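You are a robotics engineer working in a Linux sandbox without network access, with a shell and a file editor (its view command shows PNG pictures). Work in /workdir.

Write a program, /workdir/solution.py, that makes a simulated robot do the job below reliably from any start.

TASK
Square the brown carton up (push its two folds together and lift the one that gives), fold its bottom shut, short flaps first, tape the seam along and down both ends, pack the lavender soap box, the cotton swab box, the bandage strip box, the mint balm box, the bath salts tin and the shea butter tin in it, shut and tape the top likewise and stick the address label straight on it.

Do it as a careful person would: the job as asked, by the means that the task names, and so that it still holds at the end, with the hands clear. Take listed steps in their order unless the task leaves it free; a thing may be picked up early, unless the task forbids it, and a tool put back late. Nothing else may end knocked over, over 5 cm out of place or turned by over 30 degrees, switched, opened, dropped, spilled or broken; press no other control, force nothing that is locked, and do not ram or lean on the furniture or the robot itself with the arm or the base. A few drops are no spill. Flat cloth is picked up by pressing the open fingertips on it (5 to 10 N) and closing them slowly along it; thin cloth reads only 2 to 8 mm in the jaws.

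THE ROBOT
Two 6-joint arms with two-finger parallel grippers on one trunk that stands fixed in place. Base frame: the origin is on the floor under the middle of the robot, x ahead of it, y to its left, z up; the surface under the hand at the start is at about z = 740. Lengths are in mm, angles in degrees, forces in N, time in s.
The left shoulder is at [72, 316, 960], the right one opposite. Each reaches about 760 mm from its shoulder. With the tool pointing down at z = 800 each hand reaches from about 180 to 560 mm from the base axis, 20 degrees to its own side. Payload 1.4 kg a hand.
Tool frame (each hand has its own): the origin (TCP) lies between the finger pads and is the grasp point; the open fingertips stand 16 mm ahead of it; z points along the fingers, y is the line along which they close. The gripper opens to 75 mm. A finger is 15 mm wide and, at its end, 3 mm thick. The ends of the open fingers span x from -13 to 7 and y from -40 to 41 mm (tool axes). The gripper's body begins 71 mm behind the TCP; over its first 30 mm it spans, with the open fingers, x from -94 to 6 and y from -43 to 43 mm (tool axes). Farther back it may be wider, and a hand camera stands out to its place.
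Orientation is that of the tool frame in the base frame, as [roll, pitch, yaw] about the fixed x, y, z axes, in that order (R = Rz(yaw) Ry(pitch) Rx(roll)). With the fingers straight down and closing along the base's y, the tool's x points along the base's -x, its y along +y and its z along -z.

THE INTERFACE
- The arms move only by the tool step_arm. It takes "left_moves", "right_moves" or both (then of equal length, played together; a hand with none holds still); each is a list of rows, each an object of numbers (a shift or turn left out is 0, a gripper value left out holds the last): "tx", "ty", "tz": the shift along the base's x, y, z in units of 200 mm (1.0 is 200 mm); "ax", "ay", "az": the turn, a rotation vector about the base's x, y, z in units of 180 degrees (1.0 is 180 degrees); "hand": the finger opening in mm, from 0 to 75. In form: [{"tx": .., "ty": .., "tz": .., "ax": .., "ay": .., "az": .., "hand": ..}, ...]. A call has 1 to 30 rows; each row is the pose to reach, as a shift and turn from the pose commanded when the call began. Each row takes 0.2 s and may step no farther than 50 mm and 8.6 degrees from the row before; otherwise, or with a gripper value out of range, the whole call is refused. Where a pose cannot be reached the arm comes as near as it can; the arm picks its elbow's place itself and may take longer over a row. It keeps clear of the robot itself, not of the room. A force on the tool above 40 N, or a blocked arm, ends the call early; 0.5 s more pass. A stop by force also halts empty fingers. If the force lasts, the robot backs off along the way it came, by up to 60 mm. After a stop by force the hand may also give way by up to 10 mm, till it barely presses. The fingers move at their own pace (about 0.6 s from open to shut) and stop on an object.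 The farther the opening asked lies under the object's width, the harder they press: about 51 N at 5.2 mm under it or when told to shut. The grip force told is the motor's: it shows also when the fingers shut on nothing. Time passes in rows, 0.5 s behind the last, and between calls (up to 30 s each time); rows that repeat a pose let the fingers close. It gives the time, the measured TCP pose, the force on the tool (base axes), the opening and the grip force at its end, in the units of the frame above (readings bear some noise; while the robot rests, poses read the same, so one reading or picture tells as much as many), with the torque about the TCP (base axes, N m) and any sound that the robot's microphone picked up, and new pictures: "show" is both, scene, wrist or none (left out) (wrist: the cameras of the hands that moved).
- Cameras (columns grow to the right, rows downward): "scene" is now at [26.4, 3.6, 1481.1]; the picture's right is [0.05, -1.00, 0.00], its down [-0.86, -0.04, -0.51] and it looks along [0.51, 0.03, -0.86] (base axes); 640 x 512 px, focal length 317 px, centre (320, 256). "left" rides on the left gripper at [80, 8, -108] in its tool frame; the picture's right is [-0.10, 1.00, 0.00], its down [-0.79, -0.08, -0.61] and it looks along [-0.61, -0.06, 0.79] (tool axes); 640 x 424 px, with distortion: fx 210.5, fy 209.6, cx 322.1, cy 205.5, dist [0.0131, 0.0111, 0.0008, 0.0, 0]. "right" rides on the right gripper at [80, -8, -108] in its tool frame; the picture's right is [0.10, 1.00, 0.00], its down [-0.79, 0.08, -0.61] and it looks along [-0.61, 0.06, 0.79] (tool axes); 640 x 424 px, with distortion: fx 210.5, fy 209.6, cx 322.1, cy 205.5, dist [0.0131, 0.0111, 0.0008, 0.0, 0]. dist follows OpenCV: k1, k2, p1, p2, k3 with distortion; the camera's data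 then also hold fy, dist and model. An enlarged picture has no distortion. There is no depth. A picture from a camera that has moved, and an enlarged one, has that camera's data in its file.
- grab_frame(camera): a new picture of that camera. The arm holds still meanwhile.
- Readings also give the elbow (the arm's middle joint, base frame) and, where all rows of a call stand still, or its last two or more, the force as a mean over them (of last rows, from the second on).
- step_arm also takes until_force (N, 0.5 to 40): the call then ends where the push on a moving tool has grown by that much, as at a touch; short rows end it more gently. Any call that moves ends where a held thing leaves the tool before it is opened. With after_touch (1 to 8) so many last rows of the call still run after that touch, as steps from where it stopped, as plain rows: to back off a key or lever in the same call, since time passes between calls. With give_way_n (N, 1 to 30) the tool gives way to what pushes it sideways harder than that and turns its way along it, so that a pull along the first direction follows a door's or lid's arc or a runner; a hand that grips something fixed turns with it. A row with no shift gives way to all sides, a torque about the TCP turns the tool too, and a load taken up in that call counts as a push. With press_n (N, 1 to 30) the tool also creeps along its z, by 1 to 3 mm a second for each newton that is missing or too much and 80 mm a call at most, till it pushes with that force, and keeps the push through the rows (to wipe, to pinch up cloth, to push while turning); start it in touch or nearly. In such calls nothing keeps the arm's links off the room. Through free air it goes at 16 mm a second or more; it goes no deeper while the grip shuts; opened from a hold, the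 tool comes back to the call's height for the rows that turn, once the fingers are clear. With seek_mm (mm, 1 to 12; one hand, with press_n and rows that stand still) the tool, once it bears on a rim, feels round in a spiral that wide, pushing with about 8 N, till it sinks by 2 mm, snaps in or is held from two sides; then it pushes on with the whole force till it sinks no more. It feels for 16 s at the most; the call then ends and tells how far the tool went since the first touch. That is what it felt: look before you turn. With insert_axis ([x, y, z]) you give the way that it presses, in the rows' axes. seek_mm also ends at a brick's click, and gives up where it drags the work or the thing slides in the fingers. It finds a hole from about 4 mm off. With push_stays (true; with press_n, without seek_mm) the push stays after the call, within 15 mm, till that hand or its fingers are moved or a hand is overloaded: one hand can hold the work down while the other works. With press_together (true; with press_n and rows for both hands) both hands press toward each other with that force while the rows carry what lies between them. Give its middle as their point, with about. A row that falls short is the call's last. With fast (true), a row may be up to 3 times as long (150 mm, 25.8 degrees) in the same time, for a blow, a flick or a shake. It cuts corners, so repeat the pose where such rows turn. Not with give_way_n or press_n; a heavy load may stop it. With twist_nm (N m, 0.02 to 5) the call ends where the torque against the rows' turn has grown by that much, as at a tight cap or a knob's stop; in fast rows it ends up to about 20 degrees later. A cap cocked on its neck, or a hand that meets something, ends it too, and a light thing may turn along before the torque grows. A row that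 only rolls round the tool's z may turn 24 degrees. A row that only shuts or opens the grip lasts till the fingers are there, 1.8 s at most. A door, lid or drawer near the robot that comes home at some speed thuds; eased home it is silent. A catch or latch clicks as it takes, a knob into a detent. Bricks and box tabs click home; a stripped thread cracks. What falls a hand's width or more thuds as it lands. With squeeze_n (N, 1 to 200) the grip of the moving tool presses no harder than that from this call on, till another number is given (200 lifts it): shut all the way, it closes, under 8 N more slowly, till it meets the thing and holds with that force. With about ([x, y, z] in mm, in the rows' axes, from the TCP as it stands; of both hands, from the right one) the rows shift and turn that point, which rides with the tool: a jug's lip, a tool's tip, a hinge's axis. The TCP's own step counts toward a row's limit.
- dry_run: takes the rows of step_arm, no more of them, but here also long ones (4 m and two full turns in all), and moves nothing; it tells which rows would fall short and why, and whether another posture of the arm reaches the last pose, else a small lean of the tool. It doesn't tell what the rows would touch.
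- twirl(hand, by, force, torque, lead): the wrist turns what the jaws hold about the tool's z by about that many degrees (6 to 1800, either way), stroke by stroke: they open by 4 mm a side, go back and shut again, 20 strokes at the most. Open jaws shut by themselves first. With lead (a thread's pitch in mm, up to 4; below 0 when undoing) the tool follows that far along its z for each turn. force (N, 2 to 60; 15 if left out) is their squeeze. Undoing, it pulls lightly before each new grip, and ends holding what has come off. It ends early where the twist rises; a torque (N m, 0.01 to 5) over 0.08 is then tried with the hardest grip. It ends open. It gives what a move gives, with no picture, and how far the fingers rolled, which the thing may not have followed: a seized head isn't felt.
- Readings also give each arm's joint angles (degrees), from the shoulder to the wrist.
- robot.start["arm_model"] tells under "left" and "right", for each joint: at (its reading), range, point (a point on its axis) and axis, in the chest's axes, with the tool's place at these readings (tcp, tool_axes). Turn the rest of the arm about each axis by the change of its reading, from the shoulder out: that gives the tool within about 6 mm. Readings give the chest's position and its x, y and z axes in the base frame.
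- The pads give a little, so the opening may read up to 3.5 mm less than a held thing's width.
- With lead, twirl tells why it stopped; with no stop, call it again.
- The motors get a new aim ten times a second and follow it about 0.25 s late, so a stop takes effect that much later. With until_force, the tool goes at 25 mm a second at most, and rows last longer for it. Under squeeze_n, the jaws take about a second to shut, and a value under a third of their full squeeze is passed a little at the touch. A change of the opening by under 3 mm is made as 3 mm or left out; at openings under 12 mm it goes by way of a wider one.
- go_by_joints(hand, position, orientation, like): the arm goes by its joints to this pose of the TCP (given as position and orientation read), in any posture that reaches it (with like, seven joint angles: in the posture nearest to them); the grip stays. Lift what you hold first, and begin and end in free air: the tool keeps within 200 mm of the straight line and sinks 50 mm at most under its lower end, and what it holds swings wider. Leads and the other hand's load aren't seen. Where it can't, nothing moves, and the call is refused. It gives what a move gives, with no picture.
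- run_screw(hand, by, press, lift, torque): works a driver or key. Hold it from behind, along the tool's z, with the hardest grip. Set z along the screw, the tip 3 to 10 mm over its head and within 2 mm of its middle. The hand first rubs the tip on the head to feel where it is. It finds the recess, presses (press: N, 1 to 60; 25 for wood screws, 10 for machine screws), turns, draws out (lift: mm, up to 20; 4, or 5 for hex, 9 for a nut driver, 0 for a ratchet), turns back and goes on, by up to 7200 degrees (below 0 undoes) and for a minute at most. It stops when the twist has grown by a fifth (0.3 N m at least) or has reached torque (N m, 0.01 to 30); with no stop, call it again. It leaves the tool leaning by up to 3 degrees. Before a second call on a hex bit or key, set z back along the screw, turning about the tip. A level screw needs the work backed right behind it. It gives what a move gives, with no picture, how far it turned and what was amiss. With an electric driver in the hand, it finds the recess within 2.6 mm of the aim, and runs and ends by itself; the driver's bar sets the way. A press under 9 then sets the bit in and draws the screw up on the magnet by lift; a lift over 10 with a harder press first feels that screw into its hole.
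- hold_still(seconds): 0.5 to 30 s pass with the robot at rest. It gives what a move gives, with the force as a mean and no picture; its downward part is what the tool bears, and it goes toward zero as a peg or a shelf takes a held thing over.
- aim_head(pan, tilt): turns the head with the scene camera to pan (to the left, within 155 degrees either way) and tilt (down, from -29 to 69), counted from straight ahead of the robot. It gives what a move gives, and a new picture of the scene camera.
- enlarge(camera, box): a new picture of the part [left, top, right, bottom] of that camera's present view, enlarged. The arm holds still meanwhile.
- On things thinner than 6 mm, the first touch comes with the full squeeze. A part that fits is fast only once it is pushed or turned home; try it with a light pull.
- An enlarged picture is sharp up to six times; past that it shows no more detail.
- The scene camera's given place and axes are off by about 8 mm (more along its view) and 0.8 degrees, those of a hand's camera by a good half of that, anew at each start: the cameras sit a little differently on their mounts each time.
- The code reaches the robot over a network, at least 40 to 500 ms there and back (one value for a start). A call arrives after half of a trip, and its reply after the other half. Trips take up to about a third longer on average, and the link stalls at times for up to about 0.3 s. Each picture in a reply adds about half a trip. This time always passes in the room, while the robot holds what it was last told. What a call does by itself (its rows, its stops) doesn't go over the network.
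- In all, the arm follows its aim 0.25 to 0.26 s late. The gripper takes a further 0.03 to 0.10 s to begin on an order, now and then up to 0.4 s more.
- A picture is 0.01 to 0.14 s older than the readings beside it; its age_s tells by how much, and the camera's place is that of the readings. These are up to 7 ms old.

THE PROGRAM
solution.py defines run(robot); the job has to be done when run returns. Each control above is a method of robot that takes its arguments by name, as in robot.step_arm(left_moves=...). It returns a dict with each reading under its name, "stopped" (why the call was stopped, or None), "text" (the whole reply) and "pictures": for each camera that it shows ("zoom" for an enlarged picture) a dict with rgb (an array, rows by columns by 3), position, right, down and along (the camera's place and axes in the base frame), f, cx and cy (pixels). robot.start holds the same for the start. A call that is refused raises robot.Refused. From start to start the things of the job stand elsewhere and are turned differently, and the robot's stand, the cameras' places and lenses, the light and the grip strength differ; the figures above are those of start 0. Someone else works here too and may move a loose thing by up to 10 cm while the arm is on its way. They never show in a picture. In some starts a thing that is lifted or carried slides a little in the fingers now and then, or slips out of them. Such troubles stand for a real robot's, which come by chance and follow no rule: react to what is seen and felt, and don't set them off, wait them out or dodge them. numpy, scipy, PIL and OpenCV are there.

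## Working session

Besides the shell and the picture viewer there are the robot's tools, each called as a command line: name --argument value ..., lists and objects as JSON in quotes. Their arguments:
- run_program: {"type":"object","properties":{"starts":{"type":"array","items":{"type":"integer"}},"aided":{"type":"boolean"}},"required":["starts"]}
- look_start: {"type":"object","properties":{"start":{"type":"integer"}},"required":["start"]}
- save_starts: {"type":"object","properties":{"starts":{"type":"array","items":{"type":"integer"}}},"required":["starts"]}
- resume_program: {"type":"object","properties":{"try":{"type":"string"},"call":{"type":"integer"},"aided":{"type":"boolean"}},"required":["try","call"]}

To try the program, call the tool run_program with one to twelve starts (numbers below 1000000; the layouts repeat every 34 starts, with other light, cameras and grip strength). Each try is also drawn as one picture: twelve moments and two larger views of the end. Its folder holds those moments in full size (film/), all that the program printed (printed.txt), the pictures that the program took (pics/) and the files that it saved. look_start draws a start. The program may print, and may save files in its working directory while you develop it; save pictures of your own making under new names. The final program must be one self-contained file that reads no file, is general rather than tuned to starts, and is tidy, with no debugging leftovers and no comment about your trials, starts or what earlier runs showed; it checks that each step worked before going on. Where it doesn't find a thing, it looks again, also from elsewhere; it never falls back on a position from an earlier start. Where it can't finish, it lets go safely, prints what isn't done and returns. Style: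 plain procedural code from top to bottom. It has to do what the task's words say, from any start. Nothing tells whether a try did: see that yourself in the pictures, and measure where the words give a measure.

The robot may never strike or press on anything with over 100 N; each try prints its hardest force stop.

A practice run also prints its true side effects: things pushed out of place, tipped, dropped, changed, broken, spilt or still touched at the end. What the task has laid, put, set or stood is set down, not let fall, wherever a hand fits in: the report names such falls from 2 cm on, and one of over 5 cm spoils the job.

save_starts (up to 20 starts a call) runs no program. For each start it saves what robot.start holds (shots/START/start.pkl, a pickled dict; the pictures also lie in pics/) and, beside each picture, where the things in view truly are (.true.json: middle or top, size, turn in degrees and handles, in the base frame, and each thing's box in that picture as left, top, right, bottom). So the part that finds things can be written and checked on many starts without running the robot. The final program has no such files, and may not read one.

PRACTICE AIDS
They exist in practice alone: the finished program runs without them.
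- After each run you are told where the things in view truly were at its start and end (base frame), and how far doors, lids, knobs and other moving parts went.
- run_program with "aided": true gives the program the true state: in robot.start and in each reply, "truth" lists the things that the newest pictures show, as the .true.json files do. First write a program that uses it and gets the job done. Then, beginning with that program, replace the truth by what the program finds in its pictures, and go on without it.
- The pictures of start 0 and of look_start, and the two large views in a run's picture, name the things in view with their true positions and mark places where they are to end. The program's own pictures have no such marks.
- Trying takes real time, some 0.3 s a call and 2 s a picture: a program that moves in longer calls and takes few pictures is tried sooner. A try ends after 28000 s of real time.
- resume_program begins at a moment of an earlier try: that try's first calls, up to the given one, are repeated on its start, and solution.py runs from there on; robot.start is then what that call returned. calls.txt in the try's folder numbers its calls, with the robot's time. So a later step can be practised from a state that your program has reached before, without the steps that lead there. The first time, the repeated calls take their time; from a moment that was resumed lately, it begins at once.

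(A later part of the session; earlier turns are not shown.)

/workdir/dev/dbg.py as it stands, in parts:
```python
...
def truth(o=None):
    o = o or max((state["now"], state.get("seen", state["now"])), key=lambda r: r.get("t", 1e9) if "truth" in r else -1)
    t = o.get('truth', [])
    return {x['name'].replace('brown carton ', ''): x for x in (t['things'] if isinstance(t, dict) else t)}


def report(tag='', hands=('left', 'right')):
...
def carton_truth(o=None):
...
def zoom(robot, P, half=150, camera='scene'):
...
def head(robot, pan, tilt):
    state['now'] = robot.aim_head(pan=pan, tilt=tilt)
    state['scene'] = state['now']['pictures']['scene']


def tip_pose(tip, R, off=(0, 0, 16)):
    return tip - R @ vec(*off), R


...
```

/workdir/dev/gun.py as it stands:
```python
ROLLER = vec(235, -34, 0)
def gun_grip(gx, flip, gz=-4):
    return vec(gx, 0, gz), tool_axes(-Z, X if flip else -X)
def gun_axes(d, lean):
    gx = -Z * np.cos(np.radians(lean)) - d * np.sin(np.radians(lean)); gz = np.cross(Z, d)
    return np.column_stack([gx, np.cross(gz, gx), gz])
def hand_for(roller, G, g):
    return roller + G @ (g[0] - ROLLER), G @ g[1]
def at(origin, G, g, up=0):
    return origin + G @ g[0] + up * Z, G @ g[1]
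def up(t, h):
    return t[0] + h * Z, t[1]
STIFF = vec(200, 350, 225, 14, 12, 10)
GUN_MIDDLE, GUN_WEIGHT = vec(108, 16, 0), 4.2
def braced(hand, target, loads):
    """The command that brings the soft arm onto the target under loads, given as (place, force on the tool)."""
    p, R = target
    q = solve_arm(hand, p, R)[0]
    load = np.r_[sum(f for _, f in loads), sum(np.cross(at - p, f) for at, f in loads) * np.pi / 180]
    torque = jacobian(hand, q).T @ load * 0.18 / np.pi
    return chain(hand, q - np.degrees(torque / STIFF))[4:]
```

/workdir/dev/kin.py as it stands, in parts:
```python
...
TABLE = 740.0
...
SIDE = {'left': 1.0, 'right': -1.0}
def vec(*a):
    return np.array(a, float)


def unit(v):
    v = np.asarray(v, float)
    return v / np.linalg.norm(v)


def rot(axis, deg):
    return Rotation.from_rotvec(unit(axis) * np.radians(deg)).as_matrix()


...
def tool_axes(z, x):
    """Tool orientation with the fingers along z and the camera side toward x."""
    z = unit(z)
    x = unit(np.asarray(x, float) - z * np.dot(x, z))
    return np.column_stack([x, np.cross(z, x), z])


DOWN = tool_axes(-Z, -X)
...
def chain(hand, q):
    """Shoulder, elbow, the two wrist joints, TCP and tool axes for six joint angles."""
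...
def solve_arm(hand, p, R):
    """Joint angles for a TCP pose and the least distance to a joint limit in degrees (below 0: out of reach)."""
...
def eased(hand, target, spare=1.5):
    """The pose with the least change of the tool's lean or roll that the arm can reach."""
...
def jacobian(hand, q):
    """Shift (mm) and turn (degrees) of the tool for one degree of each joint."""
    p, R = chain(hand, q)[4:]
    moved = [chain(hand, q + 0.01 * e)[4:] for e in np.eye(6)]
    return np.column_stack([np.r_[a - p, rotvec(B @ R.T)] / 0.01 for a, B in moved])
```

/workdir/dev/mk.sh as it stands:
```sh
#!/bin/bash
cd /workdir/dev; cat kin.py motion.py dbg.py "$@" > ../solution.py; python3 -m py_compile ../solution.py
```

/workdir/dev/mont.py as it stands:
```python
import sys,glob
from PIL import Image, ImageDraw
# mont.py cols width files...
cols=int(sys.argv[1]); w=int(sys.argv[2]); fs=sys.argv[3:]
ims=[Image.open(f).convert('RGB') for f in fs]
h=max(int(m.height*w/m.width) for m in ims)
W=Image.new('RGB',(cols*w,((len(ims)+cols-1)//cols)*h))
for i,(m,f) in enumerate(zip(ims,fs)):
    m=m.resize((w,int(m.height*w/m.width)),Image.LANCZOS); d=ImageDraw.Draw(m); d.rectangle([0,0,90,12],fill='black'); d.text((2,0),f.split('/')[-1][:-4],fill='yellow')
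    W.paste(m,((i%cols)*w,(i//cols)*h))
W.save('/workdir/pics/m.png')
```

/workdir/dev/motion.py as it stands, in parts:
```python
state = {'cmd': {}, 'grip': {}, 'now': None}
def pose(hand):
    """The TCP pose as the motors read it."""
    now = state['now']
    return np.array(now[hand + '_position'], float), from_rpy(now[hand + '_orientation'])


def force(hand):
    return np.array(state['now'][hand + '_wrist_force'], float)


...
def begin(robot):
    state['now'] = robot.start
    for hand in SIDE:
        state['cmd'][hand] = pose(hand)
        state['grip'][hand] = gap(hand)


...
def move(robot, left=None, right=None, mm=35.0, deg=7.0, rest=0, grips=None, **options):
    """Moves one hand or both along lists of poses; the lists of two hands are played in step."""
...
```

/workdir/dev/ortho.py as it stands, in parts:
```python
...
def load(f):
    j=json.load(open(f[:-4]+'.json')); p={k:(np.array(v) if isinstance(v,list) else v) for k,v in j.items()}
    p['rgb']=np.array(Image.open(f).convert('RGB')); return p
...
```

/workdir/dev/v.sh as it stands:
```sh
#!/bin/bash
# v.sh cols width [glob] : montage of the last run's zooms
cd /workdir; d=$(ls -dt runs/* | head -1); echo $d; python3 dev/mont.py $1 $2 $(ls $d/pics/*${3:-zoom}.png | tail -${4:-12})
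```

```bash
cd /workdir; for r in 026_start0 035_start0; do sed -n '/^def run/,$p' runs/$r/solution.py; done; cat runs/026_start0/printed.txt | cut -c1-190 | head -30; ls -la runs/026_start0/ | head; head -5 runs/026_start0/calls.txt | cut -c1-200
```

```text
def run(robot):
    begin(robot)
    head(robot, 0, 58)
    move(robot, **{h: (p + 30 * SIDE[h] * Y, R) for h, (p, R) in state['cmd'].items()})
    for inward, opening, p0, out in ((55, 44, 112, -4), (55, 44, 135, -4), (40, 60, 115, -5), (55, 0, 112, -4)):
        zoom(robot, vec(450, 30, 850), 250); T = truth()
        a, b = vec(*T['left wall']['centre']), vec(*T['right wall']['centre'])
        c = (a + b) / 2; u = unit((b - a) * vec(1, 1, 0))
        print('try', inward, opening, p0, c, T['left wall']['now'], T.get('brown carton', {}).get('tilt'))
        if c[2] > 840: break
        def both(out, turn, up):
            P = c + rot(u, -turn) @ (30 * Z) + up * Z
            return {h: squeeze_pose(h, P, u, p0 + turn, out, inward) for h in SIDE}
        move(robot, **both(30, 0, 30), grips={'left': opening, 'right': opening})
        move(robot, **both(25, 0, 0), rest=2)
        move(robot, **both(out, 0, 0), mm=6, rest=1); report('sq')
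        for t, h in ((0, 30), (8, 45), (16, 55), (30, 70), (45, 80)):
            move(robot, **both(out, t, h), mm=6, deg=2.5)
            zoom(robot, c + 80 * Z, 220); T = truth()
            z = [v['centre'][2] for k in ('left wall', 'right wall', 'left bottom flap') for v in [T.get(k)] if v]
            print('   ', t, h, z, force('left').round(0), force('right').round(0))
            if min(z) < 822: break
        else:
            move(robot, **both(out, 0, 40), mm=6, deg=2.5); move(robot, **both(out, 0, 0), mm=6, deg=2.5)
        move(robot, **{h: (p + 40 * SIDE[h] * Y, R) for h, (p, R) in state['cmd'].items()})
def run(robot):
    begin(robot)
    head(robot, 0, 58)
    move(robot, left=(vec(300, 330, 1000), DOWN), right=(vec(300, -300, 1000), DOWN))
    zoom(robot, vec(450, 30, 850), 250)
    T = carton_truth()
    c = vec(*T['brown carton']['centre']); c[2] = TABLE
    u = rot(Z, T['brown carton']['yaw']) @ X
    u1 = rot(Z, -65) @ X
    stand_up(robot, 'left', c + 123 * np.cross(Z, u), u, 246, vec(440, 0, TABLE) - 77 * np.cross(Z, u1), u1)
    move(robot, left=(vec(300, 330, 1050), DOWN))
    zoom(robot, vec(450, 30, 880), 250)
    T = carton_truth()
    u = rot(Z, T['brown carton']['yaw']) @ X
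    c = vec(*T['brown carton']['centre']) + 77 * np.cross(Z, u) + 48 * Z
    def see(tag):
        report(tag); zoom(robot, c, 200); carton_truth()
    close_flaps(robot, c, u, see)
    move(robot, left=(vec(300, 330, 1050), DOWN), right=(vec(300, -300, 1050), DOWN)); see('end')
try 55 44 112 [448.5  37.  817.5] 80.8 0
[124.9] sq | l p[448. 166. 850.] e[6. 7. 1.] a[ 1. -0.  2.] F[-1. 10.  4.] g44 | r p[453. -92. 850.] e[ 6. -6.  1.] a[ 0. -0. -1.] F[-1. -9.  2.] g43
    0 30 [843.0, 842.0, 844.0] [ 2.  9. -4.] [-0. -8. -2.]
    8 45 [819.0, 858.0, 818.0] [-0.  4. -2.] [-1. -4. -2.]
try 55 44 135 [453.5  36.  817.5] 80.5 0
[135.0] sq | l p[457. 165. 847.] e[ 6.  6. -4.] a[ 2. -0.  2.] F[0. 9. 2.] g44 | r p[454. -93. 845.] e[ 4. -7. -5.] a[-1.  1. -2.] F[-2. -8.  1.] g44
    0 30 [819.0, 819.0, 819.0] [ 1. 10. -2.] [ 0. -9. -3.]
try 40 60 115 [451.   31.5 819. ] 88.0 0
[143.6] sq | l p[452. 158. 850.] e[ 5.  7. -3.] a[1. 0. 2.] F[ 2.  6. -2.] g60 | r p[444. -96. 851.] e[ 5. -8. -1.] a[-1.  0. -2.] F[-1. -6.  2.] g60
    0 30 [819.0, 819.0, 819.0] [ 0.  6. -2.] [-0. -6. -3.]
try 55 0 112 [449.5  29.  819. ] 88.0 0
[151.8] sq | l p[460. 157. 850.] e[ 8.  6. -0.] a[ 1. -0.  2.] F[ 1. 12.  2.] g0 | r p[ 448. -100.  850.] e[ 8. -6. -0.] a[-0.  0. -2.] F[ -4. -10.   4.] g0
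    0 30 [844.0, 844.0, 845.0] [ 2.  8. -4.] [-0. -8. -4.]
    8 45 [851.0, 857.0, 863.0] [ 0.  7. -5.] [-2. -7. -2.]
    16 55 [819.0, 819.0, 819.0] [-1. -1. -0.] [ 1. -0. -2.]
total 1308
drwxr-xr-x  4 agent agent    4096 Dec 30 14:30 .
drwxr-xr-x 42 agent agent    4096 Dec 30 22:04 ..
-rw-r--r--  1 agent agent    2163 Jan  1  1970 calls.txt
drwxr-xr-x  2 agent agent    4096 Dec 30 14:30 film
-rw-r--r--  1 agent agent 1301878 Jan  1  1970 film.png
drwxr-xr-x  2 agent agent    4096 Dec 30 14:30 pics
-rw-r--r--  1 agent agent    1184 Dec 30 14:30 printed.txt
-rw-r--r--  1 agent agent   11860 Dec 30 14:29 solution.py
1 4.5 s step_arm
2 5.7 s aim_head
3 7.3 s step_arm
4 9.1 s step_arm
5 9.2 s enlarge
```

```bash
cd /workdir; grep -l "13[05]" runs/0[12]*/solution.py | head -20; for r in runs/01[5-9]_start0 runs/02[0-5]_start0; do echo $r $(wc -l < $r/calls.txt) $(grep -c "def arc" $r/solution.py); done
```

```text
runs/010_start0/solution.py
runs/011_start0/solution.py
runs/013_start0/solution.py
runs/014_start0/solution.py
runs/016_start0/solution.py
runs/017_start0/solution.py
runs/018_start0/solution.py
runs/019_start0/solution.py
runs/020_start0/solution.py
runs/021_start0/solution.py
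runs/022_start0/solution.py
runs/023_start0/solution.py
runs/024_start0/solution.py
runs/025_start0/solution.py
runs/026_start0/solution.py
runs/027_start0/solution.py
runs/028_start0/solution.py
runs/029_start0/solution.py
runs/015_start0 48 0
runs/016_start0 50 0
runs/017_start0 57 0
runs/018_start0 50 0
runs/019_start0 54 0
runs/020_start0 72 0
runs/021_start0 55 0
runs/022_start0 59 0
runs/023_start0 64 0
runs/024_start0 64 0
runs/025_start0 77 0
```

```bash
cd /workdir; grep -c "def arc" runs/0*/solution.py | grep -v ":0"; for r in 011 013 014; do echo == $r; sed -n '/^def run/,$p' runs/${r}_start0/solution.py | head -42 | grep -v "^$" | cut -c1-220; done | head -110
```

```text
runs/007_start0/solution.py:1
runs/009_start0/solution.py:1
runs/010_start0/solution.py:1
runs/011_start0/solution.py:1
== 011
def run(robot):
    begin(robot)
    head(robot, 0, 58)
    T = carton_truth()
    c = vec(*T['brown carton']['centre']); c[2] = TABLE
    u = rot(Z, T['brown carton']['yaw']) @ X; v = np.cross(Z, u)
    RL = rot(v, -25) @ tool_axes(-Z, -v)
    move(robot, left=[tip_pose(c - 100 * u + 200 * Z, RL), tip_pose(c - 100 * u + 150 * Z, RL)], mm=15)
    report('hold', ['left'])
    H = c - 48 * v + 152 * Z + 40 * u
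    def arc(a, r=55):
        t = np.radians(np.interp(a, [0, 90, 135], [50, 20, 10]))
        R = tool_axes(unit(v - 0.5 * u) * np.cos(t) - Z * np.sin(t), u)
        return tip_pose(H + r * (-np.cos(np.radians(a)) * v - np.sin(np.radians(a)) * Z), R)
    def see(tag):
        report(tag, ['right']); zoom(robot, c + 0 * u + 40 * Z, 260); carton_truth()
    print([margin('right', arc(a)).round() for a in (-30, 0, 45, 90, 135)])
    move(robot, right=[tip_pose(c + 180 * u + 230 * Z, pose('right')[1]), arc(-60), arc(-20)], mm=25)
    for top, wait in ((45, 0), (90, 0), (90, 10), (135, 0), (135, 10)):
        move(robot, right=[arc(b) for b in range(-10, top + 1, 5)], mm=10)
        if wait: state['now'] = robot.hold_still(seconds=wait)
        see(f'{top} {wait}')
        move(robot, right=[arc(b) for b in range(top, -20, -5)], mm=15)
        see('released')
    state['now'] = robot.hold_still(seconds=20); see('later')
== 013
def run(robot):
    begin(robot)
    head(robot, 0, 58)
    g2 = gun_grip(52, True)
    def see(tag, P, half=110):
        report(tag, ['right']); zoom(robot, P, half); t = truth().get('red tape gun'); print('    ', state['now']['right_ft_torque'], t and (t['centre'], t['foot_top_z']), [k for k in truth() if 'tape' in k])
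    RL = rot(X, -35) @ DOWN
    move(robot, left=[tip_pose(vec(450, 190, 900), RL), tip_pose(vec(450, 190, 770), RL)], grips={'left': 0})
    move(robot, left=tip_pose(vec(450, 190, 742), RL), mm=8); report('hold', ['left'])
    d = rot(Z, 110) @ X
    G = gun_axes(d, 10)
    P = vec(420, -130, 765)
    move(robot, right=hand_for(P + 60 * Z, G, g2), mm=20, deg=5, rest=2); report('up', ['right'])
    for z in (30, 20, 10, 0, -5):
        move(robot, right=hand_for(P + z * Z, G, g2), mm=5, rest=2); report(f'z {z}', ['right'])
    see('pressed', P)
    for s in (30, 80, 130):
        move(robot, right=hand_for(P + s * d - 5 * Z, G, g2), mm=6, rest=2); see(f's {s}', P + s * d / 2)
    move(robot, right=hand_for(P + 150 * d + 50 * Z, G, g2), mm=6, rest=2); see('lift', P + 100 * d)
    move(robot, right=hand_for(P + 170 * d + 100 * Z, G, g2), mm=6, rest=2); see('lift', P + 100 * d + 40 * Z, 130)
    for lean in (-20, -40):
        move(robot, right=hand_for(P + 200 * d + 45 * Z, gun_axes(d, lean), g2), mm=6, deg=3, rest=2); see(f'lean {lean}', P + 130 * d + 40 * Z, 130)
    move(robot, right=hand_for(P + 210 * d + 120 * Z, G, g2), mm=10, rest=2); see('lift', P + 100 * d + 40 * Z, 150)
== 014
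def run(robot):
    begin(robot)
    head(robot, 0, 58)
    g2 = gun_grip(52, True)
    def see(tag, P, half=110):
        report(tag, ['right']); zoom(robot, P, half); t = truth().get('red tape gun'); print('    ', state['now']['right_ft_torque'], t and (t['centre'], t['foot_top_z']), [k for k in truth() if 'tape' in k])
    RL = rot(X, -35) @ DOWN
    move(robot, left=[tip_pose(vec(450, 190, 900), RL), tip_pose(vec(450, 190, 770), RL)], grips={'left': 0})
    move(robot, left=tip_pose(vec(450, 190, 742), RL), mm=8); report('hold', ['left'])
    d = rot(Z, 110) @ X
    G = gun_axes(d, 10)
    P = vec(420, -120, 765)
    move(robot, right=hand_for(P + 60 * Z, G, g2), mm=20, deg=5, rest=2); report('up', ['right'])
    for z in (-5, -10, -15, -20, -25):
        move(robot, right=hand_for(P + z * Z, G, g2), mm=5, rest=2); report(f'z {z}', ['right'])
    see('pressed', P)
    for s in (30, 60, 90):
        move(robot, right=hand_for(P + s * d - 25 * Z, G, g2), mm=6, rest=2); see(f's {s}', P + s * d / 2)
    move(robot, right=hand_for(P + 110 * d + 20 * Z, G, g2), mm=6, rest=2); see('lift', P + 60 * d)
    move(robot, right=hand_for(P + 150 * d + 40 * Z, gun_axes(d, -5), g2), mm=6, rest=2); see('lift', P + 60 * d + 40 * Z, 130)
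    for lean in (-20, -40, -55):
        move(robot, right=hand_for(P + 160 * d + 20 * Z, gun_axes(d, lean), g2), mm=6, deg=3, rest=2); see(f'lean {lean}', P + 80 * d + 40 * Z, 130)
    move(robot, right=hand_for(P + 160 * d + 120 * Z, gun_axes(d, -40), g2), mm=10, rest=2); see('lift', P + 60 * d + 40 * Z, 150)
```

```bash
cd /workdir; for r in 010; do echo == $r; sed -n '/^def run/,$p' runs/${r}_start0/solution.py | cut -c1-220; cat runs/${r}_start0/printed.txt | cut -c1-200; done; python3 dev/mont.py 4 400 $(ls runs/010_start0/pics/*zoom.png | tail -8)
```

```text
== 010
def run(robot):
    begin(robot)
    head(robot, 0, 58)
    T = carton_truth()
    c = vec(*T['brown carton']['centre']); c[2] = TABLE
    u = rot(Z, T['brown carton']['yaw']) @ X; v = np.cross(Z, u)
    RL = rot(v, -35) @ tool_axes(-Z, -v)
    RR = rot(v, 25) @ tool_axes(-Z, -v)
    move(robot, left=[tip_pose(c - 135 * u + 12 * Z, RL)], right=tip_pose(c + 330 * u + 150 * Z, RR), mm=20)
    move(robot, left=[tip_pose(c - 125 * u + 5 * Z, RL), tip_pose(c + 10 * u + 5 * Z, RL)], mm=10)
    head(robot, 0, 58)
    T = carton_truth()
    c = vec(*T['brown carton']['centre']); c[2] = TABLE
    u = rot(Z, T['brown carton']['yaw']) @ X; v = np.cross(Z, u)
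    def arc(a, r=135):
        return tip_pose(c + 110 * u + r * (np.cos(np.radians(a)) * u + np.sin(np.radians(a)) * Z), RR)
    def see(tag):
        report(tag); zoom(robot, c + 0 * u + 40 * Z, 260); carton_truth()
    move(robot, right=[arc(45, 170), arc(50)], mm=20)
    move(robot, right=[arc(b) for b in range(55, 116, 5)], mm=8); see('115')
    move(robot, right=[arc(120, 130)], left=[tip_pose(c - 135 * u + 10 * Z, RL)], mm=8); see('120')
    move(robot, left=[tip_pose(c - 230 * u + 110 * Z, RL), tip_pose(c - 330 * u + 200 * Z, RL)]); see('free')
    for top in (140, 160, 176):
        move(robot, right=[arc(b, 130) for b in range(120, top + 1, 4)], mm=8); see(f'{top}')
        move(robot, right=[arc(b, 140) for b in range(top, 55, -5)], mm=12); see('released')
        move(robot, right=[arc(b) for b in range(60, 121, 5)], mm=12)
   T: c[421.0, 89.0, 742.0] y-103.0 t0 sz[220.0, 96.0, 4.0] lw=60 lbf=0 ltf=1 rw=60 rtf=-0 fbf=1 
   T: c[418.0, 73.0, 742.0] y-104.0 t0 sz[220.0, 96.0, 4.0] lw=55 ltf=1 lbf=0 ftf=0 fbf=1 rw=55 
[54.3] 115 | l p[449. 189. 758.] e[1. 1. 0.] a[0. 0. 1.] F[0. 4. 2.] g0 | r p[386.  -4. 870.] e[-18. -19.  -7.] a[-5.  4.  1.] F[-7. -8.  0.] g0
   T: c[397.0, 35.0, 753.0] y-108.0 t6 sz[220.0, 96.0, 4.0] rw=132 lw=132 rtf=-0 ltf=3 rbf=-0 lbf=0 bw=48 
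[56.1] 120 | l p[453. 213. 761.] e[-0. -0. -2.] a[0. 0. 1.] F[-4.  0. -0.] g0 | r p[398.  18. 866.] e[-7. -4. -1.] a[-1.  1.  1.] F[1. 0. 3.] g0
   T: c[407.0, 56.0, 755.0] y-106.0 t7 sz[220.0, 96.0, 4.0] rw=135 lw=135 rtf=-0 rbf=-0 lbf=0 ltf=4 bw=45 
[58.8] free | l p[500. 399. 951.] e[ 1. -3. -2.] a[-0.  1.  0.] F[ 0.  0. -3.] g0 | r p[402.  22. 867.] e[-4. -1.  0.] a[-0.  0.  1.] F[ 1. -2.  1.] g0
   T: c[412.0, 66.0, 742.0] y-106.0 t0 sz[220.0, 96.0, 4.0] rw=126 rtf=-0 rbf=-0 bw=54 btf=-1 bbf=0 ftf=0 
[61.1] 140 | l p[500. 399. 951.] e[ 1. -3. -2.] a[-0.  1.  0.] F[ 1. -0. -1.] g0 | r p[414.  63. 850.] e[-0.  6. 12.] a[3. 0. 0.] F[-4. -8. 12.] g0
   T: c[419.0, 92.0, 742.0] y-106.0 t0 sz[220.0, 96.0, 4.0] rw=135 rtf=-0 rbf=-0 bw=45 ftf=0 fbf=1 btf=-1 
[65.8] released | l p[501. 399. 952.] e[ 1. -3. -2.] a[-0.  1.  0.] F[ 2.  1. -0.] g0 | r p[ 370. -110.  876.] e[-3. -2.  0.] a[-0.  0. -0.] F[ 3.  1. -0.] g0
   T: c[421.0, 95.0, 742.0] y-106.0 t0 sz[220.0, 96.0, 4.0] rw=88 rtf=-0 rbf=-0 bw=92 btf=-1 
[72.8] 160 | l p[501. 399. 952.] e[ 1. -3. -1.] a[-0.  0.  0.] F[ 1. -0. -1.] g0 | r p[415.  76. 819.] e[-4. -2. 20.] a[2. 2. 1.] F[ -3. -16.  28.] g0
   T: c[432.0, 129.0, 742.0] y-101.0 t0 sz[220.0, 96.0, 4.0] rw=135 rbf=-0 rtf=-0 fbf=1 ftf=0 bw=45 bbf=-2 
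[78.2] released | l p[501. 399. 952.] e[ 1. -3. -1.] a[-0.  0.  0.] F[ 1. -0. -1.] g0 | r p[ 370. -108.  874.] e[-3. -0. -2.] a[-0.  0. -0.] F[ 3.  1. -1.] g0
   T: c[433.0, 134.0, 743.0] y-101.0 t1 sz[220.0, 96.0, 4.0] rw=90 rbf=-0 rtf=-0 lw=90 ltf=1 
[86.4] 176 | l p[501. 399. 952.] e[ 1. -3. -1.] a[-0.  0.  0.] F[ 0.  1. -0.] g0 | r p[413.  74. 816.] e[0. 0. 0.] a[0. 0. 0.] F[5. 0. 5.] g0 STOP stopped in row 16 (right hand): the force on the tool
   T: c[442.0, 140.0, 745.0] y-98.0 t1 sz[220.0, 96.0, 4.0] rw=135 rbf=-0 rtf=-0 fbf=0 ftf=1 bw=45 lw=135 
[88.2] released | l p[501. 400. 952.] e[ 1. -3. -1.] a[-0.  0.  0.] F[-3. -2. -2.] g0 | r p[411.  74. 815.] e[0. 0. 0.] a[0. 0. 0.] F[ 3. -2.  8.] g0 STOP stopped in row 4 (right hand): the force on t
   T: c[441.0, 140.0, 744.0] y-98.0 t1 sz[220.0, 96.0, 4.0] rw=135 rbf=-0 rtf=-0 fbf=0 ftf=1 bw=45 lw=135 
```

View /workdir/pics/m.png

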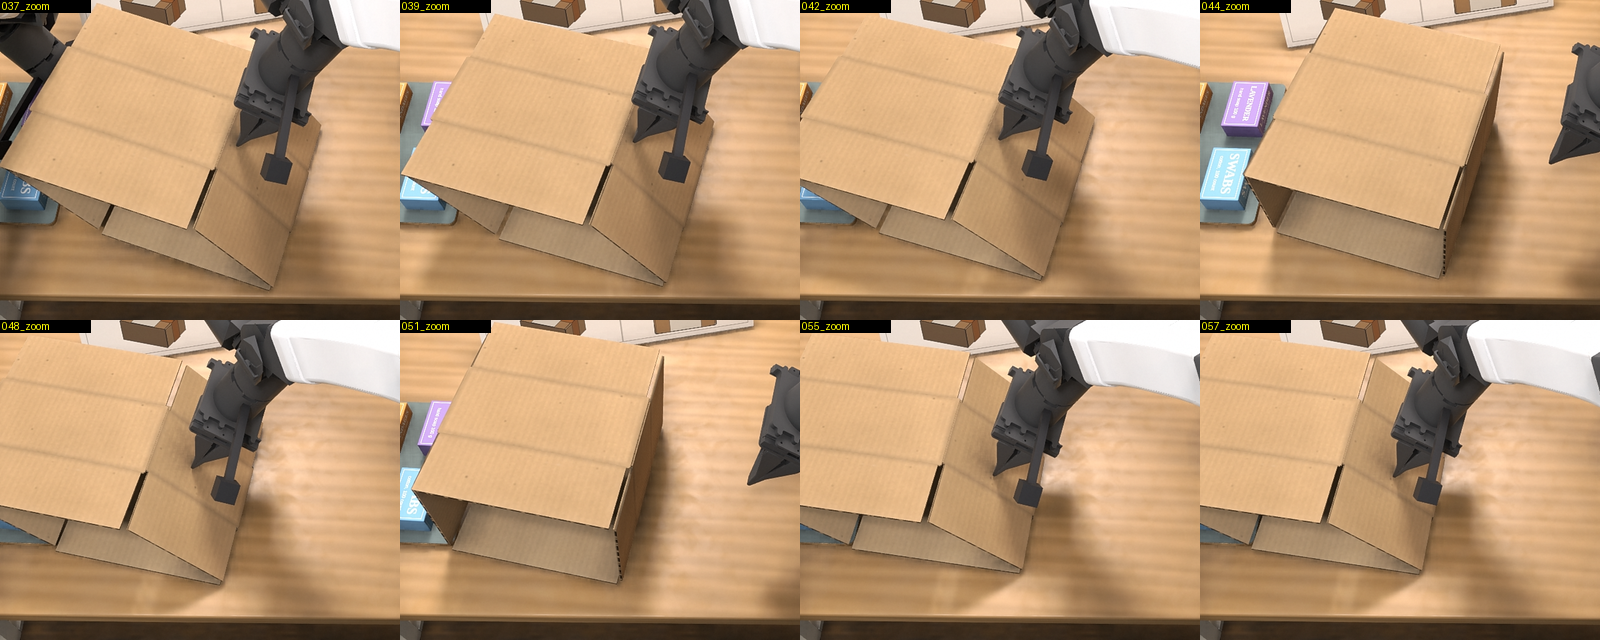

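```bash
cd /workdir; cat runs/009_start0/printed.txt | cut -c1-170; python3 - <<'E'
from PIL import Image
ims=[Image.open(f'/workdir/shots/{s}/pics/000_scene.png').crop((80,40,600,380)) for s in (19,22,25,26,28,33)]
W=Image.new('RGB',(520*3,340*2))
for i,m in enumerate(ims): W.paste(m,(520*(i%3),340*(i//3)))
W.save('/workdir/pics/m.png')
E
```

```text
[7.3] down | l p[453. 235. 757.] e[-1.  0.  5.] a[-0.  0.  0.] F[-4.  0.  6.] g0 | r p[ 376. -171.  756.] e[ 1. -2.  1.] a[-0.  0. -0.] F[0. 2. 1.] g0
[9.1] pinch | l p[452. 232. 756.] e[ 2. 11.  4.] a[ 1. -0. -0.] F[ 6. 10. 14.] g0 | r p[ 379. -155.  758.] e[ 1. -1.  1.] a[-0. -0.  0.] F[-3. -1.  1.] g0
   T: c[429.0, 107.0, 742.0] y-101.0 t0 sz[220.0, 96.0, 4.0] lw=2 rbf=-0 bw=178 lbf=0 ltf=0 bbf=0 btf=0 
[10.9] arc 10 | l p[452. 232. 756.] e[ 2. 11.  4.] a[ 1. -0. -0.] F[ 5. 11. 14.] g0 | r p[ 378. -150.  779.] e[-0. -1. -2.] a[0. 0. 0.] F[ 1. -0. -3.] g0
   T: c[429.0, 111.0, 748.0] y-101.0 t3 sz[220.0, 96.0, 4.0] lw=2 rbf=-0 bw=178 lbf=0 ltf=0 bbf=0 btf=0 
[12.9] arc 25 | l p[452. 232. 756.] e[ 2. 11.  4.] a[ 1. -0. -0.] F[ 6. 11. 13.] g0 | r p[ 379. -139.  814.] e[-2. -1. -3.] a[-0.  0.  0.] F[ 1. -1. -4.] g0
   T: c[430.0, 119.0, 758.0] y-101.0 t9 sz[220.0, 96.0, 4.0] lw=2 lbf=0 ltf=0 rbf=-0 bw=178 bbf=0 btf=0 
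[15.6] arc 50 | l p[452. 232. 756.] e[ 2. 11.  4.] a[ 2. -0. -0.] F[ 5. 11. 12.] g0 | r p[ 376. -125.  859.] e[-13. -28.  -3.] a[-7.  3.  1.] F[ -5. -11.   1.] g0
   T: c[429.0, 122.0, 771.0] y-102.0 t15 sz[220.0, 96.0, 4.0] lw=2 rw=2 lbf=0 ltf=0 rbf=-0 bw=178 fbf=0 
[19.2] arc 90 | l p[452. 232. 756.] e[ 2. 11.  4.] a[ 2. -0. -0.] F[ 4. 10. 14.] g0 | r p[390. -21. 905.] e[-17. -13.  10.] a[-2.  3.  1.] F[-4. -6. 14.] g0
   T: c[424.0, 117.0, 743.0] y-104.0 t1 sz[220.0, 96.0, 4.0] lw=86 rw=86 lbf=0 ltf=0 bw=94 rbf=-0 rtf=-0 
[21.7] arc 110 | l p[452. 232. 756.] e[ 2. 11.  4.] a[ 2. -0.  0.] F[ 3. 11. 12.] g0 | r p[408.  40. 892.] e[-7.  1.  4.] a[1. 2. 0.] F[-7. -4.  2.] g0
   T: c[417.0, 87.0, 749.0] y-104.0 t4 sz[220.0, 96.0, 4.0] lw=123 rw=123 lbf=0 ltf=4 bw=57 rbf=-0 rtf=-0 
[25.9] back | l p[452. 232. 756.] e[ 2. 11.  4.] a[ 2. -0.  0.] F[ 3. 10. 13.] g0 | r p[387. -56. 901.] e[-6. 21. 24.] a[ 8.  2. -0.] F[-2. -2. 26.] g0
   T: c[419.0, 85.0, 742.0] y-104.0 t0 sz[220.0, 96.0, 4.0] lw=82 rw=82 lbf=0 ltf=1 bw=98 rtf=-0 rbf=-0 
   T: c[421.0, 89.0, 742.0] y-103.0 t0 sz[220.0, 96.0, 4.0] lw=60 lbf=0 ltf=1 rw=60 rtf=-0 fbf=1 
   T: c[421.0, 89.0, 742.0] y-103.0 t0 sz[220.0, 96.0, 4.0] lw=60 lbf=0 ltf=1 rw=60 rtf=-0 fbf=1 
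   T: c[421.0, 89.0, 742.0] y-103.0 t0 sz[220.0, 96.0, 4.0] lw=60 lbf=0 ltf=1 rw=60 rtf=-0 fbf=1 
```

View /workdir/pics/m.png

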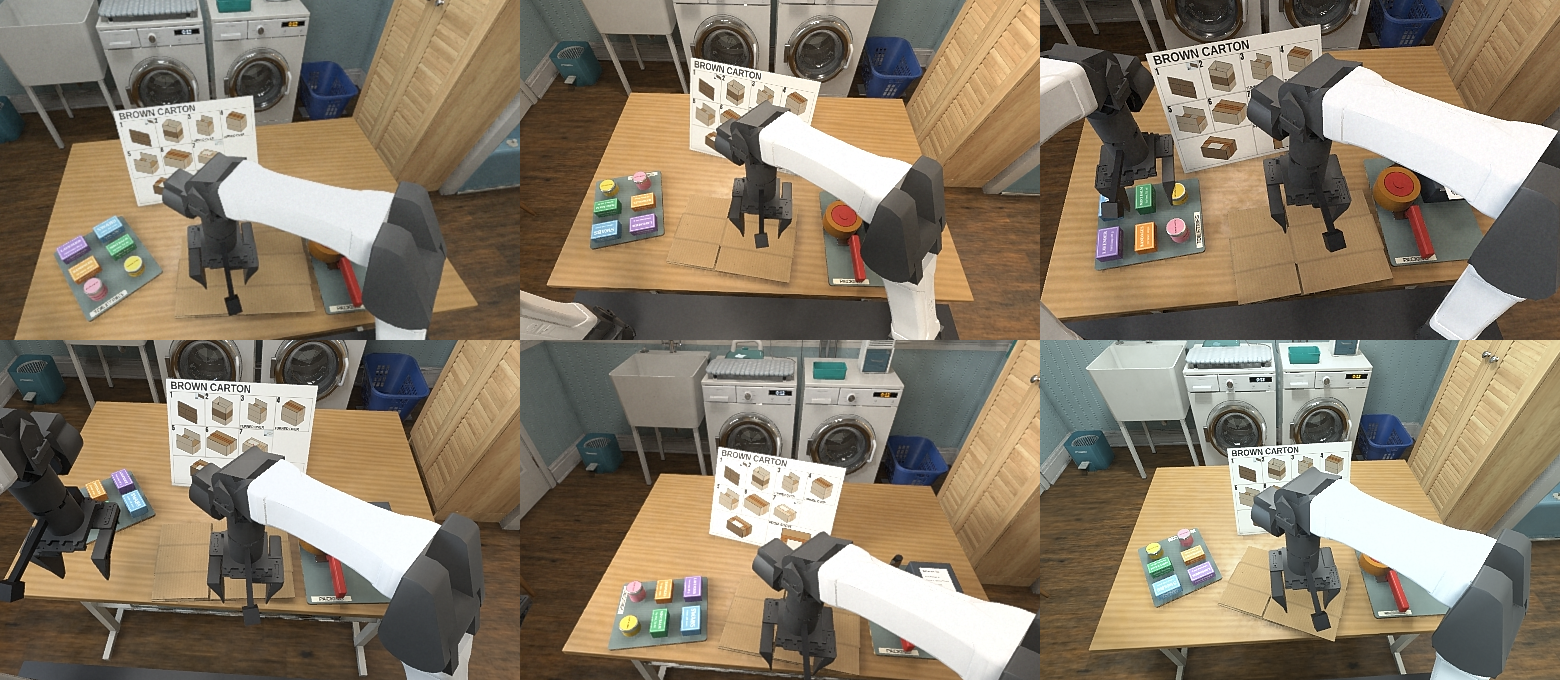

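```bash
cd /workdir; python3 - <<'E'
import pickle,numpy as np
def back(p,u,v,z):
    d=np.array(p['along'])+(u-p['cx'])/p['f']*np.array(p['right'])+(v-p['cy'])/p['f']*np.array(p['down']); o=np.array(p['position'])
    return (o+d*(z-o[2])/d[2]).round(0)
for s,pts,lab in ((25,[(221,211),(225,187)],430),(22,[(280,192)],414),(19,[(220,248)],411),(28,[(268,235),(389,247)],593),(26,[(250,187)],566)):
    p=pickle.load(open(f'shots/{s}/start.pkl','rb'))['pictures']['scene']
    print(s,lab,[back(p,*q,740) for q in pts])
print(list(pickle.load(open(f'shots/0/start.pkl','rb')).keys()))
E
```

```text
25 430 [array([581., 209., 740.]), array([667., 200., 740.])]
22 414 [array([737., 186., 740.])]
19 411 [array([669., 220., 740.])]
28 593 [array([834., 266., 740.]), array([ 810., -170.,  740.])]
26 566 [array([748., 265., 740.])]
['stopped', 'text', 't', 'left_position', 'left_orientation', 'left_wrist_force', 'left_ft_torque', 'left_finger_gap', 'left_gripper_force', 'left_joint angles', 'left_elbow', 'right_position', 'right_orientation', 'right_wrist_force', 'right_ft_torque', 'right_finger_gap', 'right_gripper_force', 'right_joint angles', 'right_elbow', 'chest position', 'chest axes', 'head pan, tilt', 'pictures', 'arm_model']
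```

```bash
cd /workdir/dev
python3 - <<'E'
s=open('gun.py').read()
i=s.index('STIFF =')
open('gun.py','w').write(s[:i])
open('motion.py','a').write('''

STIFF = vec(200, 350, 225, 14, 12, 10)


def braced(hand, target, loads):
    """The command that brings the soft arm onto the target under loads, given as (place, force on the tool)."""
    p, R = eased(hand, target)
    q = solve_arm(hand, p, R)[0]
    load = np.r_[sum(f for _, f in loads), sum(np.cross(place - p, f) for place, f in loads) * np.pi / 180]
    torque = jacobian(hand, q).T @ load * 0.18 / np.pi
    return chain(hand, q - np.degrees(torque / STIFF))[4:]


def tip_pose(tip, R, point=(0, 0, 16)):
    return tip - R @ vec(*point), R


def pushing(hand, tip, R, push, point=(0, 0, 16)):
    """The command with which the fingertips stay at tip and push with the given force."""
    return braced(hand, tip_pose(tip, R, point), [(tip, -push)])


def tip(hand, point=(0, 0, 16)):
    p, R = pose(hand)
    return p + R @ vec(*point)


def cs(deg):
    return np.cos(np.radians(deg)), np.sin(np.radians(deg))


def up(target, h):
    return target[0] + h * Z, target[1]


def frame(yaw):
    """The carton's long axis (to the right) and short axis (away)."""
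    u = rot(Z, yaw) @ X
    return u, np.cross(Z, u)
''')
s=open('dbg.py').read()
s=s.replace('''def tip_pose(tip, R, off=(0, 0, 16)):
    return tip - R @ vec(*off), R
''','')
open('dbg.py','w').write(s)
E
cat > s1.py <<'E'
PARK = {'left': (vec(200, 520, 1020), DOWN), 'right': (vec(200, -520, 1020), DOWN)}


def leaning(hand, u, lean):
    """Closed fingers that point down and lean out to the hand's own side, the camera toward the robot."""
    v = np.cross(Z, u)
    return rot(v, -SIDE[hand] * lean) @ tool_axes(-Z, -v)


def drag_flat(robot, c0, yaw0, c1, yaw1):
    """Slides the flat carton under two fingertips; c is the middle of its front wall."""
    def both(t, h, down, drag=0):
        c, (u, v) = c0 + (c1 - c0) * t, frame(yaw0 + (yaw1 - yaw0) * t)
        way = unit(c1 - c0) * drag - down * Z
        return {hand: pushing(hand, c + along * u - 25 * v + (12 + h) * Z, leaning(hand, frame(-90)[0], 35), way)
                for hand, along in (('left', -10), ('right', 170))}
    def go(*way, **options):
        move(robot, **{h: [both(*w)[h] for w in way] for h in SIDE}, **options)
    go((0, 170, 0), (0, 30, 0), grips={'left': 0, 'right': 0})
    go((0, -3, 0), (0, -3, 8), mm=8); report('pressed')
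    go(*[(t, -3, 8, 3) for t in np.linspace(0, 1, 5)], (1, -3, 8), mm=12, rest=1); report('dragged')
    go((1, -3, 0), (1, 50, 0), mm=12)


def square_up(robot, c, yaw, shift):
    """Pushes the two folds together, lifts the right one and bends the tube past square, so that it springs back to square."""
    u, v = frame(yaw)

    def left(off, h, lean, down=0, push=0, slide=0):
        return pushing('left', c + (slide - 114 - off) * u + h * Z, leaning('left', u, lean), push * u - down * Z)

    def right(angle, push, slide=0, off=0):
        fold = c + (112 + slide) * u + 154 * (cs(angle)[0] * u + cs(angle)[1] * Z)
        place = fold + np.interp(angle, [0, 25, 90, 135], [4, -14, -18, -16]) * Z + (np.interp(angle, [0, 90, 135], [5, 5, 24]) + off) * u
        return pushing('right', place, leaning('right', u, 18), -push * rot(v, -angle * np.interp(angle, [90, 135], [0.2, 0.45])) @ u)
    move(robot, left=[left(10, 70, 18), left(10, 25, 18)], right=[up(right(0, 0, off=12), 70), up(right(0, 0, off=12), 25)])
    move(robot, left=[left(10, 0, 18), left(10, -3, 18, 8)], right=right(0, 0, off=12), mm=6, rest=1); see('down', c)
    move(robot, right=[right(0, 0, -6), right(0, 5, -6)], mm=6, rest=1); see('touch', c)
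    move(robot, left=[left(10, -3, 18, 8, 5), left(10, -3, 18, 8, 12)], right=[right(8, 6, -6), right(10, 14, -6)], mm=4, rest=1); see('lifted', c)
    move(robot, right=[right(a, 13, -6) for a in (20, 30)], mm=6, rest=1); see('30', c)
    move(robot, left=left(10, -3, 18, 8, 6), right=[right(a, f, -6) for a, f in ((45, 10), (60, 7))], mm=6, rest=1); see('60', c)
    move(robot, left=[left(10, 4, 20, 0, 5), left(4, 4, 30, 0, 5, shift * 0.6), left(4, 4, 55, 0, 5, shift)],
         right=[right(60, 5, -6), right(60, 4, shift * 0.6), right(60, 4, shift)], mm=10, deg=4, rest=1); see('shifted', c)
    move(robot, left=left(4, -2, 55, 6, 6, shift), right=[right(a, 6, shift) for a in (75, 90, 105)], mm=8, rest=1); see('105', c)
    move(robot, right=[right(a, 7, shift) for a in (120, 135)], mm=8, rest=1); see('135', c)
    state['now'] = robot.hold_still(seconds=8)
    move(robot, left=left(8, 6, 55, 0, 0, shift), right=[right(a, f, shift, off) for a, f, off in ((120, 3, 0), (100, 0, 4), (85, 0, 20))], mm=10); see('free', c)
    move(robot, left=[left(40, 25, 55, slide=shift), left(110, 200, 40, slide=shift)], right=up(right(85, 0, shift, 60), 130))
E
cat > e12.py <<'E'
def see(tag, P, half=300):
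    report(tag); zoom(ROBOT[0], P + 50 * Z, half); carton_truth()
ROBOT = []
def run(robot):
    begin(robot); ROBOT.append(robot)
    move(robot, **{h: [up(state['cmd'][h], 60), PARK[h]] for h in SIDE})
    head(robot, 0, 58)
    T = truth(); label = vec(*T['address label']['centre'])
    def flat():
        c = truth()['brown carton']; return vec(*c['centre'][:2], TABLE), c['yaw']
    c, yaw = flat()
    goal = vec(min(490, label[0] + 15), label[1] + 485, TABLE)
    drag_flat(robot, c, yaw, goal, -90)
    see('after drag', goal); print(goal)
    c, yaw = flat()
    square_up(robot, c, yaw, 115)
    see('end', goal)
E
./mk.sh s1.py e12.py
```

```text
(no output)
```

run_program --starts '[25]' --aided true

```text
start 25: the program ran to its end; ended at 61 s after 29 calls; force stops 0; side effects: none; picture: runs/043_start25/film.png
truly, at the start (base frame, mm): brown carton middle [318.0, -38.0, 742.0], turned -85.0 degrees; lavender soap box middle [360.0, 359.0, 763.0], turned 5.0 degrees; brown carton inside top [276.0, -41.0, 818.0], turned -85.0 degrees; cotton swab box middle [470.0, 369.0, 764.0], turned 5.0 degrees; bandage strip box middle [368.0, 275.0, 762.0], turned 5.0 degrees; mint balm box middle [477.0, 285.0, 766.0], turned 5.0 degrees; bath salts tin middle [375.0, 195.0, 773.0], turned 5.0 degrees; shea butter tin middle [485.0, 205.0, 766.0], turned 5.0 degrees; address label middle [430.0, -498.0, 824.0], turned -90.0 degrees; toiletries work board middle [423.0, 275.0, 744.0], turned 5.0 degrees; brown carton front bottom flap middle [232.0, -45.0, 742.0], turned to 0.0 degrees (shut 90.0, open 0.0); brown carton left bottom flap middle [233.0, -10.0, 748.0], turned to 0.0 degrees (shut 90.0, open 0.0); brown carton left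 wall middle [315.0, -3.0, 748.0], turned to 2.0 degrees (shut 90.0, open 0.0); brown carton back bottom flap middle [244.0, -194.0, 751.0], turned to 0.0 degrees (shut 90.0, open 0.0); brown carton back wall middle [330.0, -187.0, 751.0], turned to 178.0 degrees (shut 90.0, open 0.0); brown carton front top flap middle [404.0, -31.0, 742.0], turned to 0.0 degrees (shut 90.0, open 0.0)
truly, at the end (base frame, mm): brown carton middle [429.0, -48.0, 742.0], turned -90.0 degrees; lavender soap box middle [360.0, 359.0, 763.0], turned 5.0 degrees; brown carton inside top [387.0, -48.0, 818.0], turned -90.0 degrees; cotton swab box middle [470.0, 369.0, 764.0], turned 5.0 degrees; bandage strip box middle [368.0, 275.0, 762.0], turned 5.0 degrees; mint balm box middle [477.0, 285.0, 766.0], turned 5.0 degrees; bath salts tin middle [375.0, 195.0, 773.0], turned 5.0 degrees; shea butter tin middle [485.0, 205.0, 766.0], turned 5.0 degrees; address label middle [430.0, -499.0, 824.0], turned -90.0 degrees; brown carton left wall middle [429.0, -13.0, 748.0], turned to 2.0 degrees (shut 90.0, open 0.0); brown carton left top flap middle [511.0, -13.0, 748.0], turned to 0.0 degrees (shut 90.0, open 0.0); red tape gun middle [403.0, -373.0, 778.0], turned 0.0 degrees; brown carton left bottom flap middle [346.0, -13.0, 748.0], turned to 0.0 degrees (shut 90.0, open 0.0); toiletries work board middle [423.0, 275.0, 744.0], turned 5.0 degrees; brown carton front top flap middle [515.0, -48.0, 742.0], turned to 0.0 degrees (shut 90.0, open 0.0); brown carton front bottom flap middle [343.0, -48.0, 742.0], turned to 0.1 degrees (shut 90.0, open 0.0)
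truly, parts that move: brown carton front bottom flap turns from 90 (shut) to 0 (open) degrees: 0 at the start, 0 to 0.1 on the way, 0.1 at the end; brown carton left bottom flap turns from 90 (shut) to 0 (open) degrees: 0 at the start, 0 to 0 on the way, 0 at the end; brown carton left wall turns from 90 (shut) to 0 (open) degrees: 2 at the start, 2 to 2 on the way, 2 at the end; brown carton back bottom flap turns from 90 (shut) to 0 (open) degrees: 0 at the start, 0 to 0 on the way, 0 at the end; brown carton back wall turns from 90 (shut) to 0 (open) degrees: 178 at the start, 178 to 178 on the way, 178 at the end; brown carton front top flap turns from 90 (shut) to 0 (open) degrees: 0 at the start, 0 to 0 on the way, 0 at the end; brown carton left top flap turns from 90 (shut) to 0 (open) degrees: 0 at the start, 0 to 0 on the way, 0 at the end; brown carton back top flap turns from 90 (shut) to 0 (open) degrees: 0 at the start, 0 to 0 on the way, 0 at the end
. 113. 754.] e[-1. -7. 10.] a[-2.  1.  0.] F[-3.  1. 14.] g0 | r p[ 424. -284.  776.] e[-1. 20. 17.] a[ 6.  1. -1.] F[-1.  5. 19.] g0
   T: c[430.0, -16.0, 742.0] y-91.0 t0 sz[220.0, 96.0, 4.0] lw=2 bw=178 ltf=0 lbf=0 btf=0 bbf=0 
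[24.1] touch | l p[432. 113. 754.] e[-1. -7. 10.] a[-2.  1.  0.] F[-2.  0. 13.] g0 | r p[ 424. -270.  765.] e[-0.  1.  2.] a[-0.  0.  0.] F[-0. -1.  2.] g0
   T: c[430.0, -16.0, 744.0] y-91.0 t1 sz[220.0, 96.0, 4.0] lw=2 bw=178 ltf=0 lbf=0 bbf=0 btf=0 
[27.7] lifted | l p[434.  86. 757.] e[-1.  4. -0.] a[ 1.  0. -0.] F[1. 2. 0.] g0 | r p[ 422. -242.  791.] e[-1. -1. -2.] a[-0.  0.  0.] F[ 2. -0.  0.] g0
   T: c[430.0, -26.0, 742.0] y-91.0 t0 sz[220.0, 96.0, 4.0] bw=178 lw=2 bbf=0 ltf=0 btf=0 lbf=0 
[30.3] 30 | l p[435.  85. 757.] e[-1.  3. -0.] a[ 1.  0. -0.] F[-1.  1.  2.] g0 | r p[ 424. -227.  828.] e[ 0.  0. -2.] a[ 0. -0.  0.] F[-0. -0. -2.] g0
   T: c[430.0, -27.0, 742.0] y-91.0 t0 sz[220.0, 96.0, 4.0] lw=2 bw=178 ltf=0 lbf=0 bbf=0 btf=0 ftf=0 
[33.6] 60 | l p[436.  90. 756.] e[  2. -11.   6.] a[-4. -0.  0.] F[ 3. -4.  4.] g0 | r p[ 428. -188.  876.] e[ 1.  1. -1.] a[0. 0. 0.] F[-1. -0. -2.] g0
   T: c[430.0, -27.0, 742.0] y-91.0 t0 sz[220.0, 96.0, 4.0] lw=2 ltf=0 lbf=0 bw=178 ftf=0 fbf=0 btf=0 
[38.0] shifted | l p[430.  -8. 764.] e[ 1. -1.  4.] a[-1. -0. -0.] F[0. 2. 4.] g0 | r p[ 425. -317.  875.] e[1. 1. 0.] a[ 0. -0. -0.] F[-4.  1.  0.] g0
   T: c[429.0, -50.0, 742.0] y-90.0 t0 sz[220.0, 96.0, 4.0] lw=2 ltf=0 lbf=0 ftf=0 fbf=0 bw=178 
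[42.2] 105 | l p[429.  -8. 760.] e[ 0. -7. 21.] a[-6.  1. -1.] F[ 2.  3. 10.] g0 | r p[ 427. -205.  888.] e[-1.  0.  0.] a[0. 0. 0.] F[-2. -1. -0.] g0
   T: c[429.0, -50.0, 742.0] y-90.0 t0 sz[220.0, 96.0, 4.0] lw=2 ltf=0 lbf=0 ftf=0 fbf=0 bw=178 bbf=0 
[45.2] 135 | l p[429.  -8. 760.] e[ 0. -7. 21.] a[-6.  1. -1.] F[ 2.  3. 10.] g0 | r p[ 430. -158.  846.] e[ 0. -0.  1.] a[0. 0. 0.] F[ 2. -0.  1.] g0
   T: c[429.0, -50.0, 742.0] y-90.0 t0 sz[220.0, 96.0, 4.0] lw=2 ltf=0 lbf=0 ftf=0 bw=178 fbf=0 btf=0 
[57.8] free | l p[430.  -1. 763.] e[-0. -5.  8.] a[-3.  1. -1.] F[ 2. -1.  1.] g0 | r p[ 426. -285.  891.] e[ 1.  2. -0.] a[ 0.  0. -0.] F[-5.  1. -0.] g0
   T: c[429.0, -50.0, 742.0] y-90.0 t0 sz[220.0, 96.0, 4.0] lw=2 ltf=0 lbf=0 ftf=0 fbf=0 bw=178 
[60.8] end | l p[431. 103. 949.] e[-1. -0. -3.] a[-0.  0.  0.] F[ 0. -1. -2.] g0 | r p[ 427. -325. 1019.] e[ 2.  1. -2.] a[-0. -0. -0.] F[-1.  0. -1.] g0
   T: c[429.0, -48.0, 742.0] y-90.0 t0 sz[220.0, 96.0, 4.0] lw=2 ltf=0 lbf=0 ftf=0 fbf=0
```

```bash
cd /workdir; dev/v.sh 4 400 zoom 12; head -8 $(ls -dt runs/* | head -1)/printed.txt | cut -c1-190
```

```text
runs/043_start25
[11.8] pressed | l p[291. -21. 767.] e[  0. -14.  18.] a[-5.  2. -1.] F[ 2.  8. 21.] g0 | r p[ 308. -221.  764.] e[-3.  8. 12.] a[ 4.  2. -1.] F[ 3. -8. 21.] g0
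[15.5] dragged | l p[413.   7. 765.] e[ -5. -11.  17.] a[-5.  3. -1.] F[ 0.  2. 13.] g0 | r p[ 405. -196.  765.] e[-17.   7.  14.] a[ 3.  5. -1.] F[-2. -5. 14.] g0
[17.4] after drag | l p[418.   6. 814.] e[-2.  0. -1.] a[-0.  0. -0.] F[ 1. -0. -1.] g0 | r p[ 419. -193.  812.] e[-1. -1. -3.] a[ 0.  0. -0.] F[ 0. -0. -3.] g0
   T: c[430.0, -16.0, 742.0] y-91.0 t0 sz[220.0, 96.0, 4.0] lw=2 bw=178 lbf=0 bbf=0 fbf=0 ltf=0 btf=0 
[445. -13. 740.]
[21.7] down | l p[432. 113. 754.] e[-1. -7. 10.] a[-2.  1.  0.] F[-3.  1. 14.] g0 | r p[ 424. -284.  776.] e[-1. 20. 17.] a[ 6.  1. -1.] F[-1.  5. 19.] g0
   T: c[430.0, -16.0, 742.0] y-91.0 t0 sz[220.0, 96.0, 4.0] lw=2 bw=178 ltf=0 lbf=0 btf=0 bbf=0 
[24.1] touch | l p[432. 113. 754.] e[-1. -7. 10.] a[-2.  1.  0.] F[-2.  0. 13.] g0 | r p[ 424. -270.  765.] e[-0.  1.  2.] a[-0.  0.  0.] F[-0. -1.  2.] g0
```

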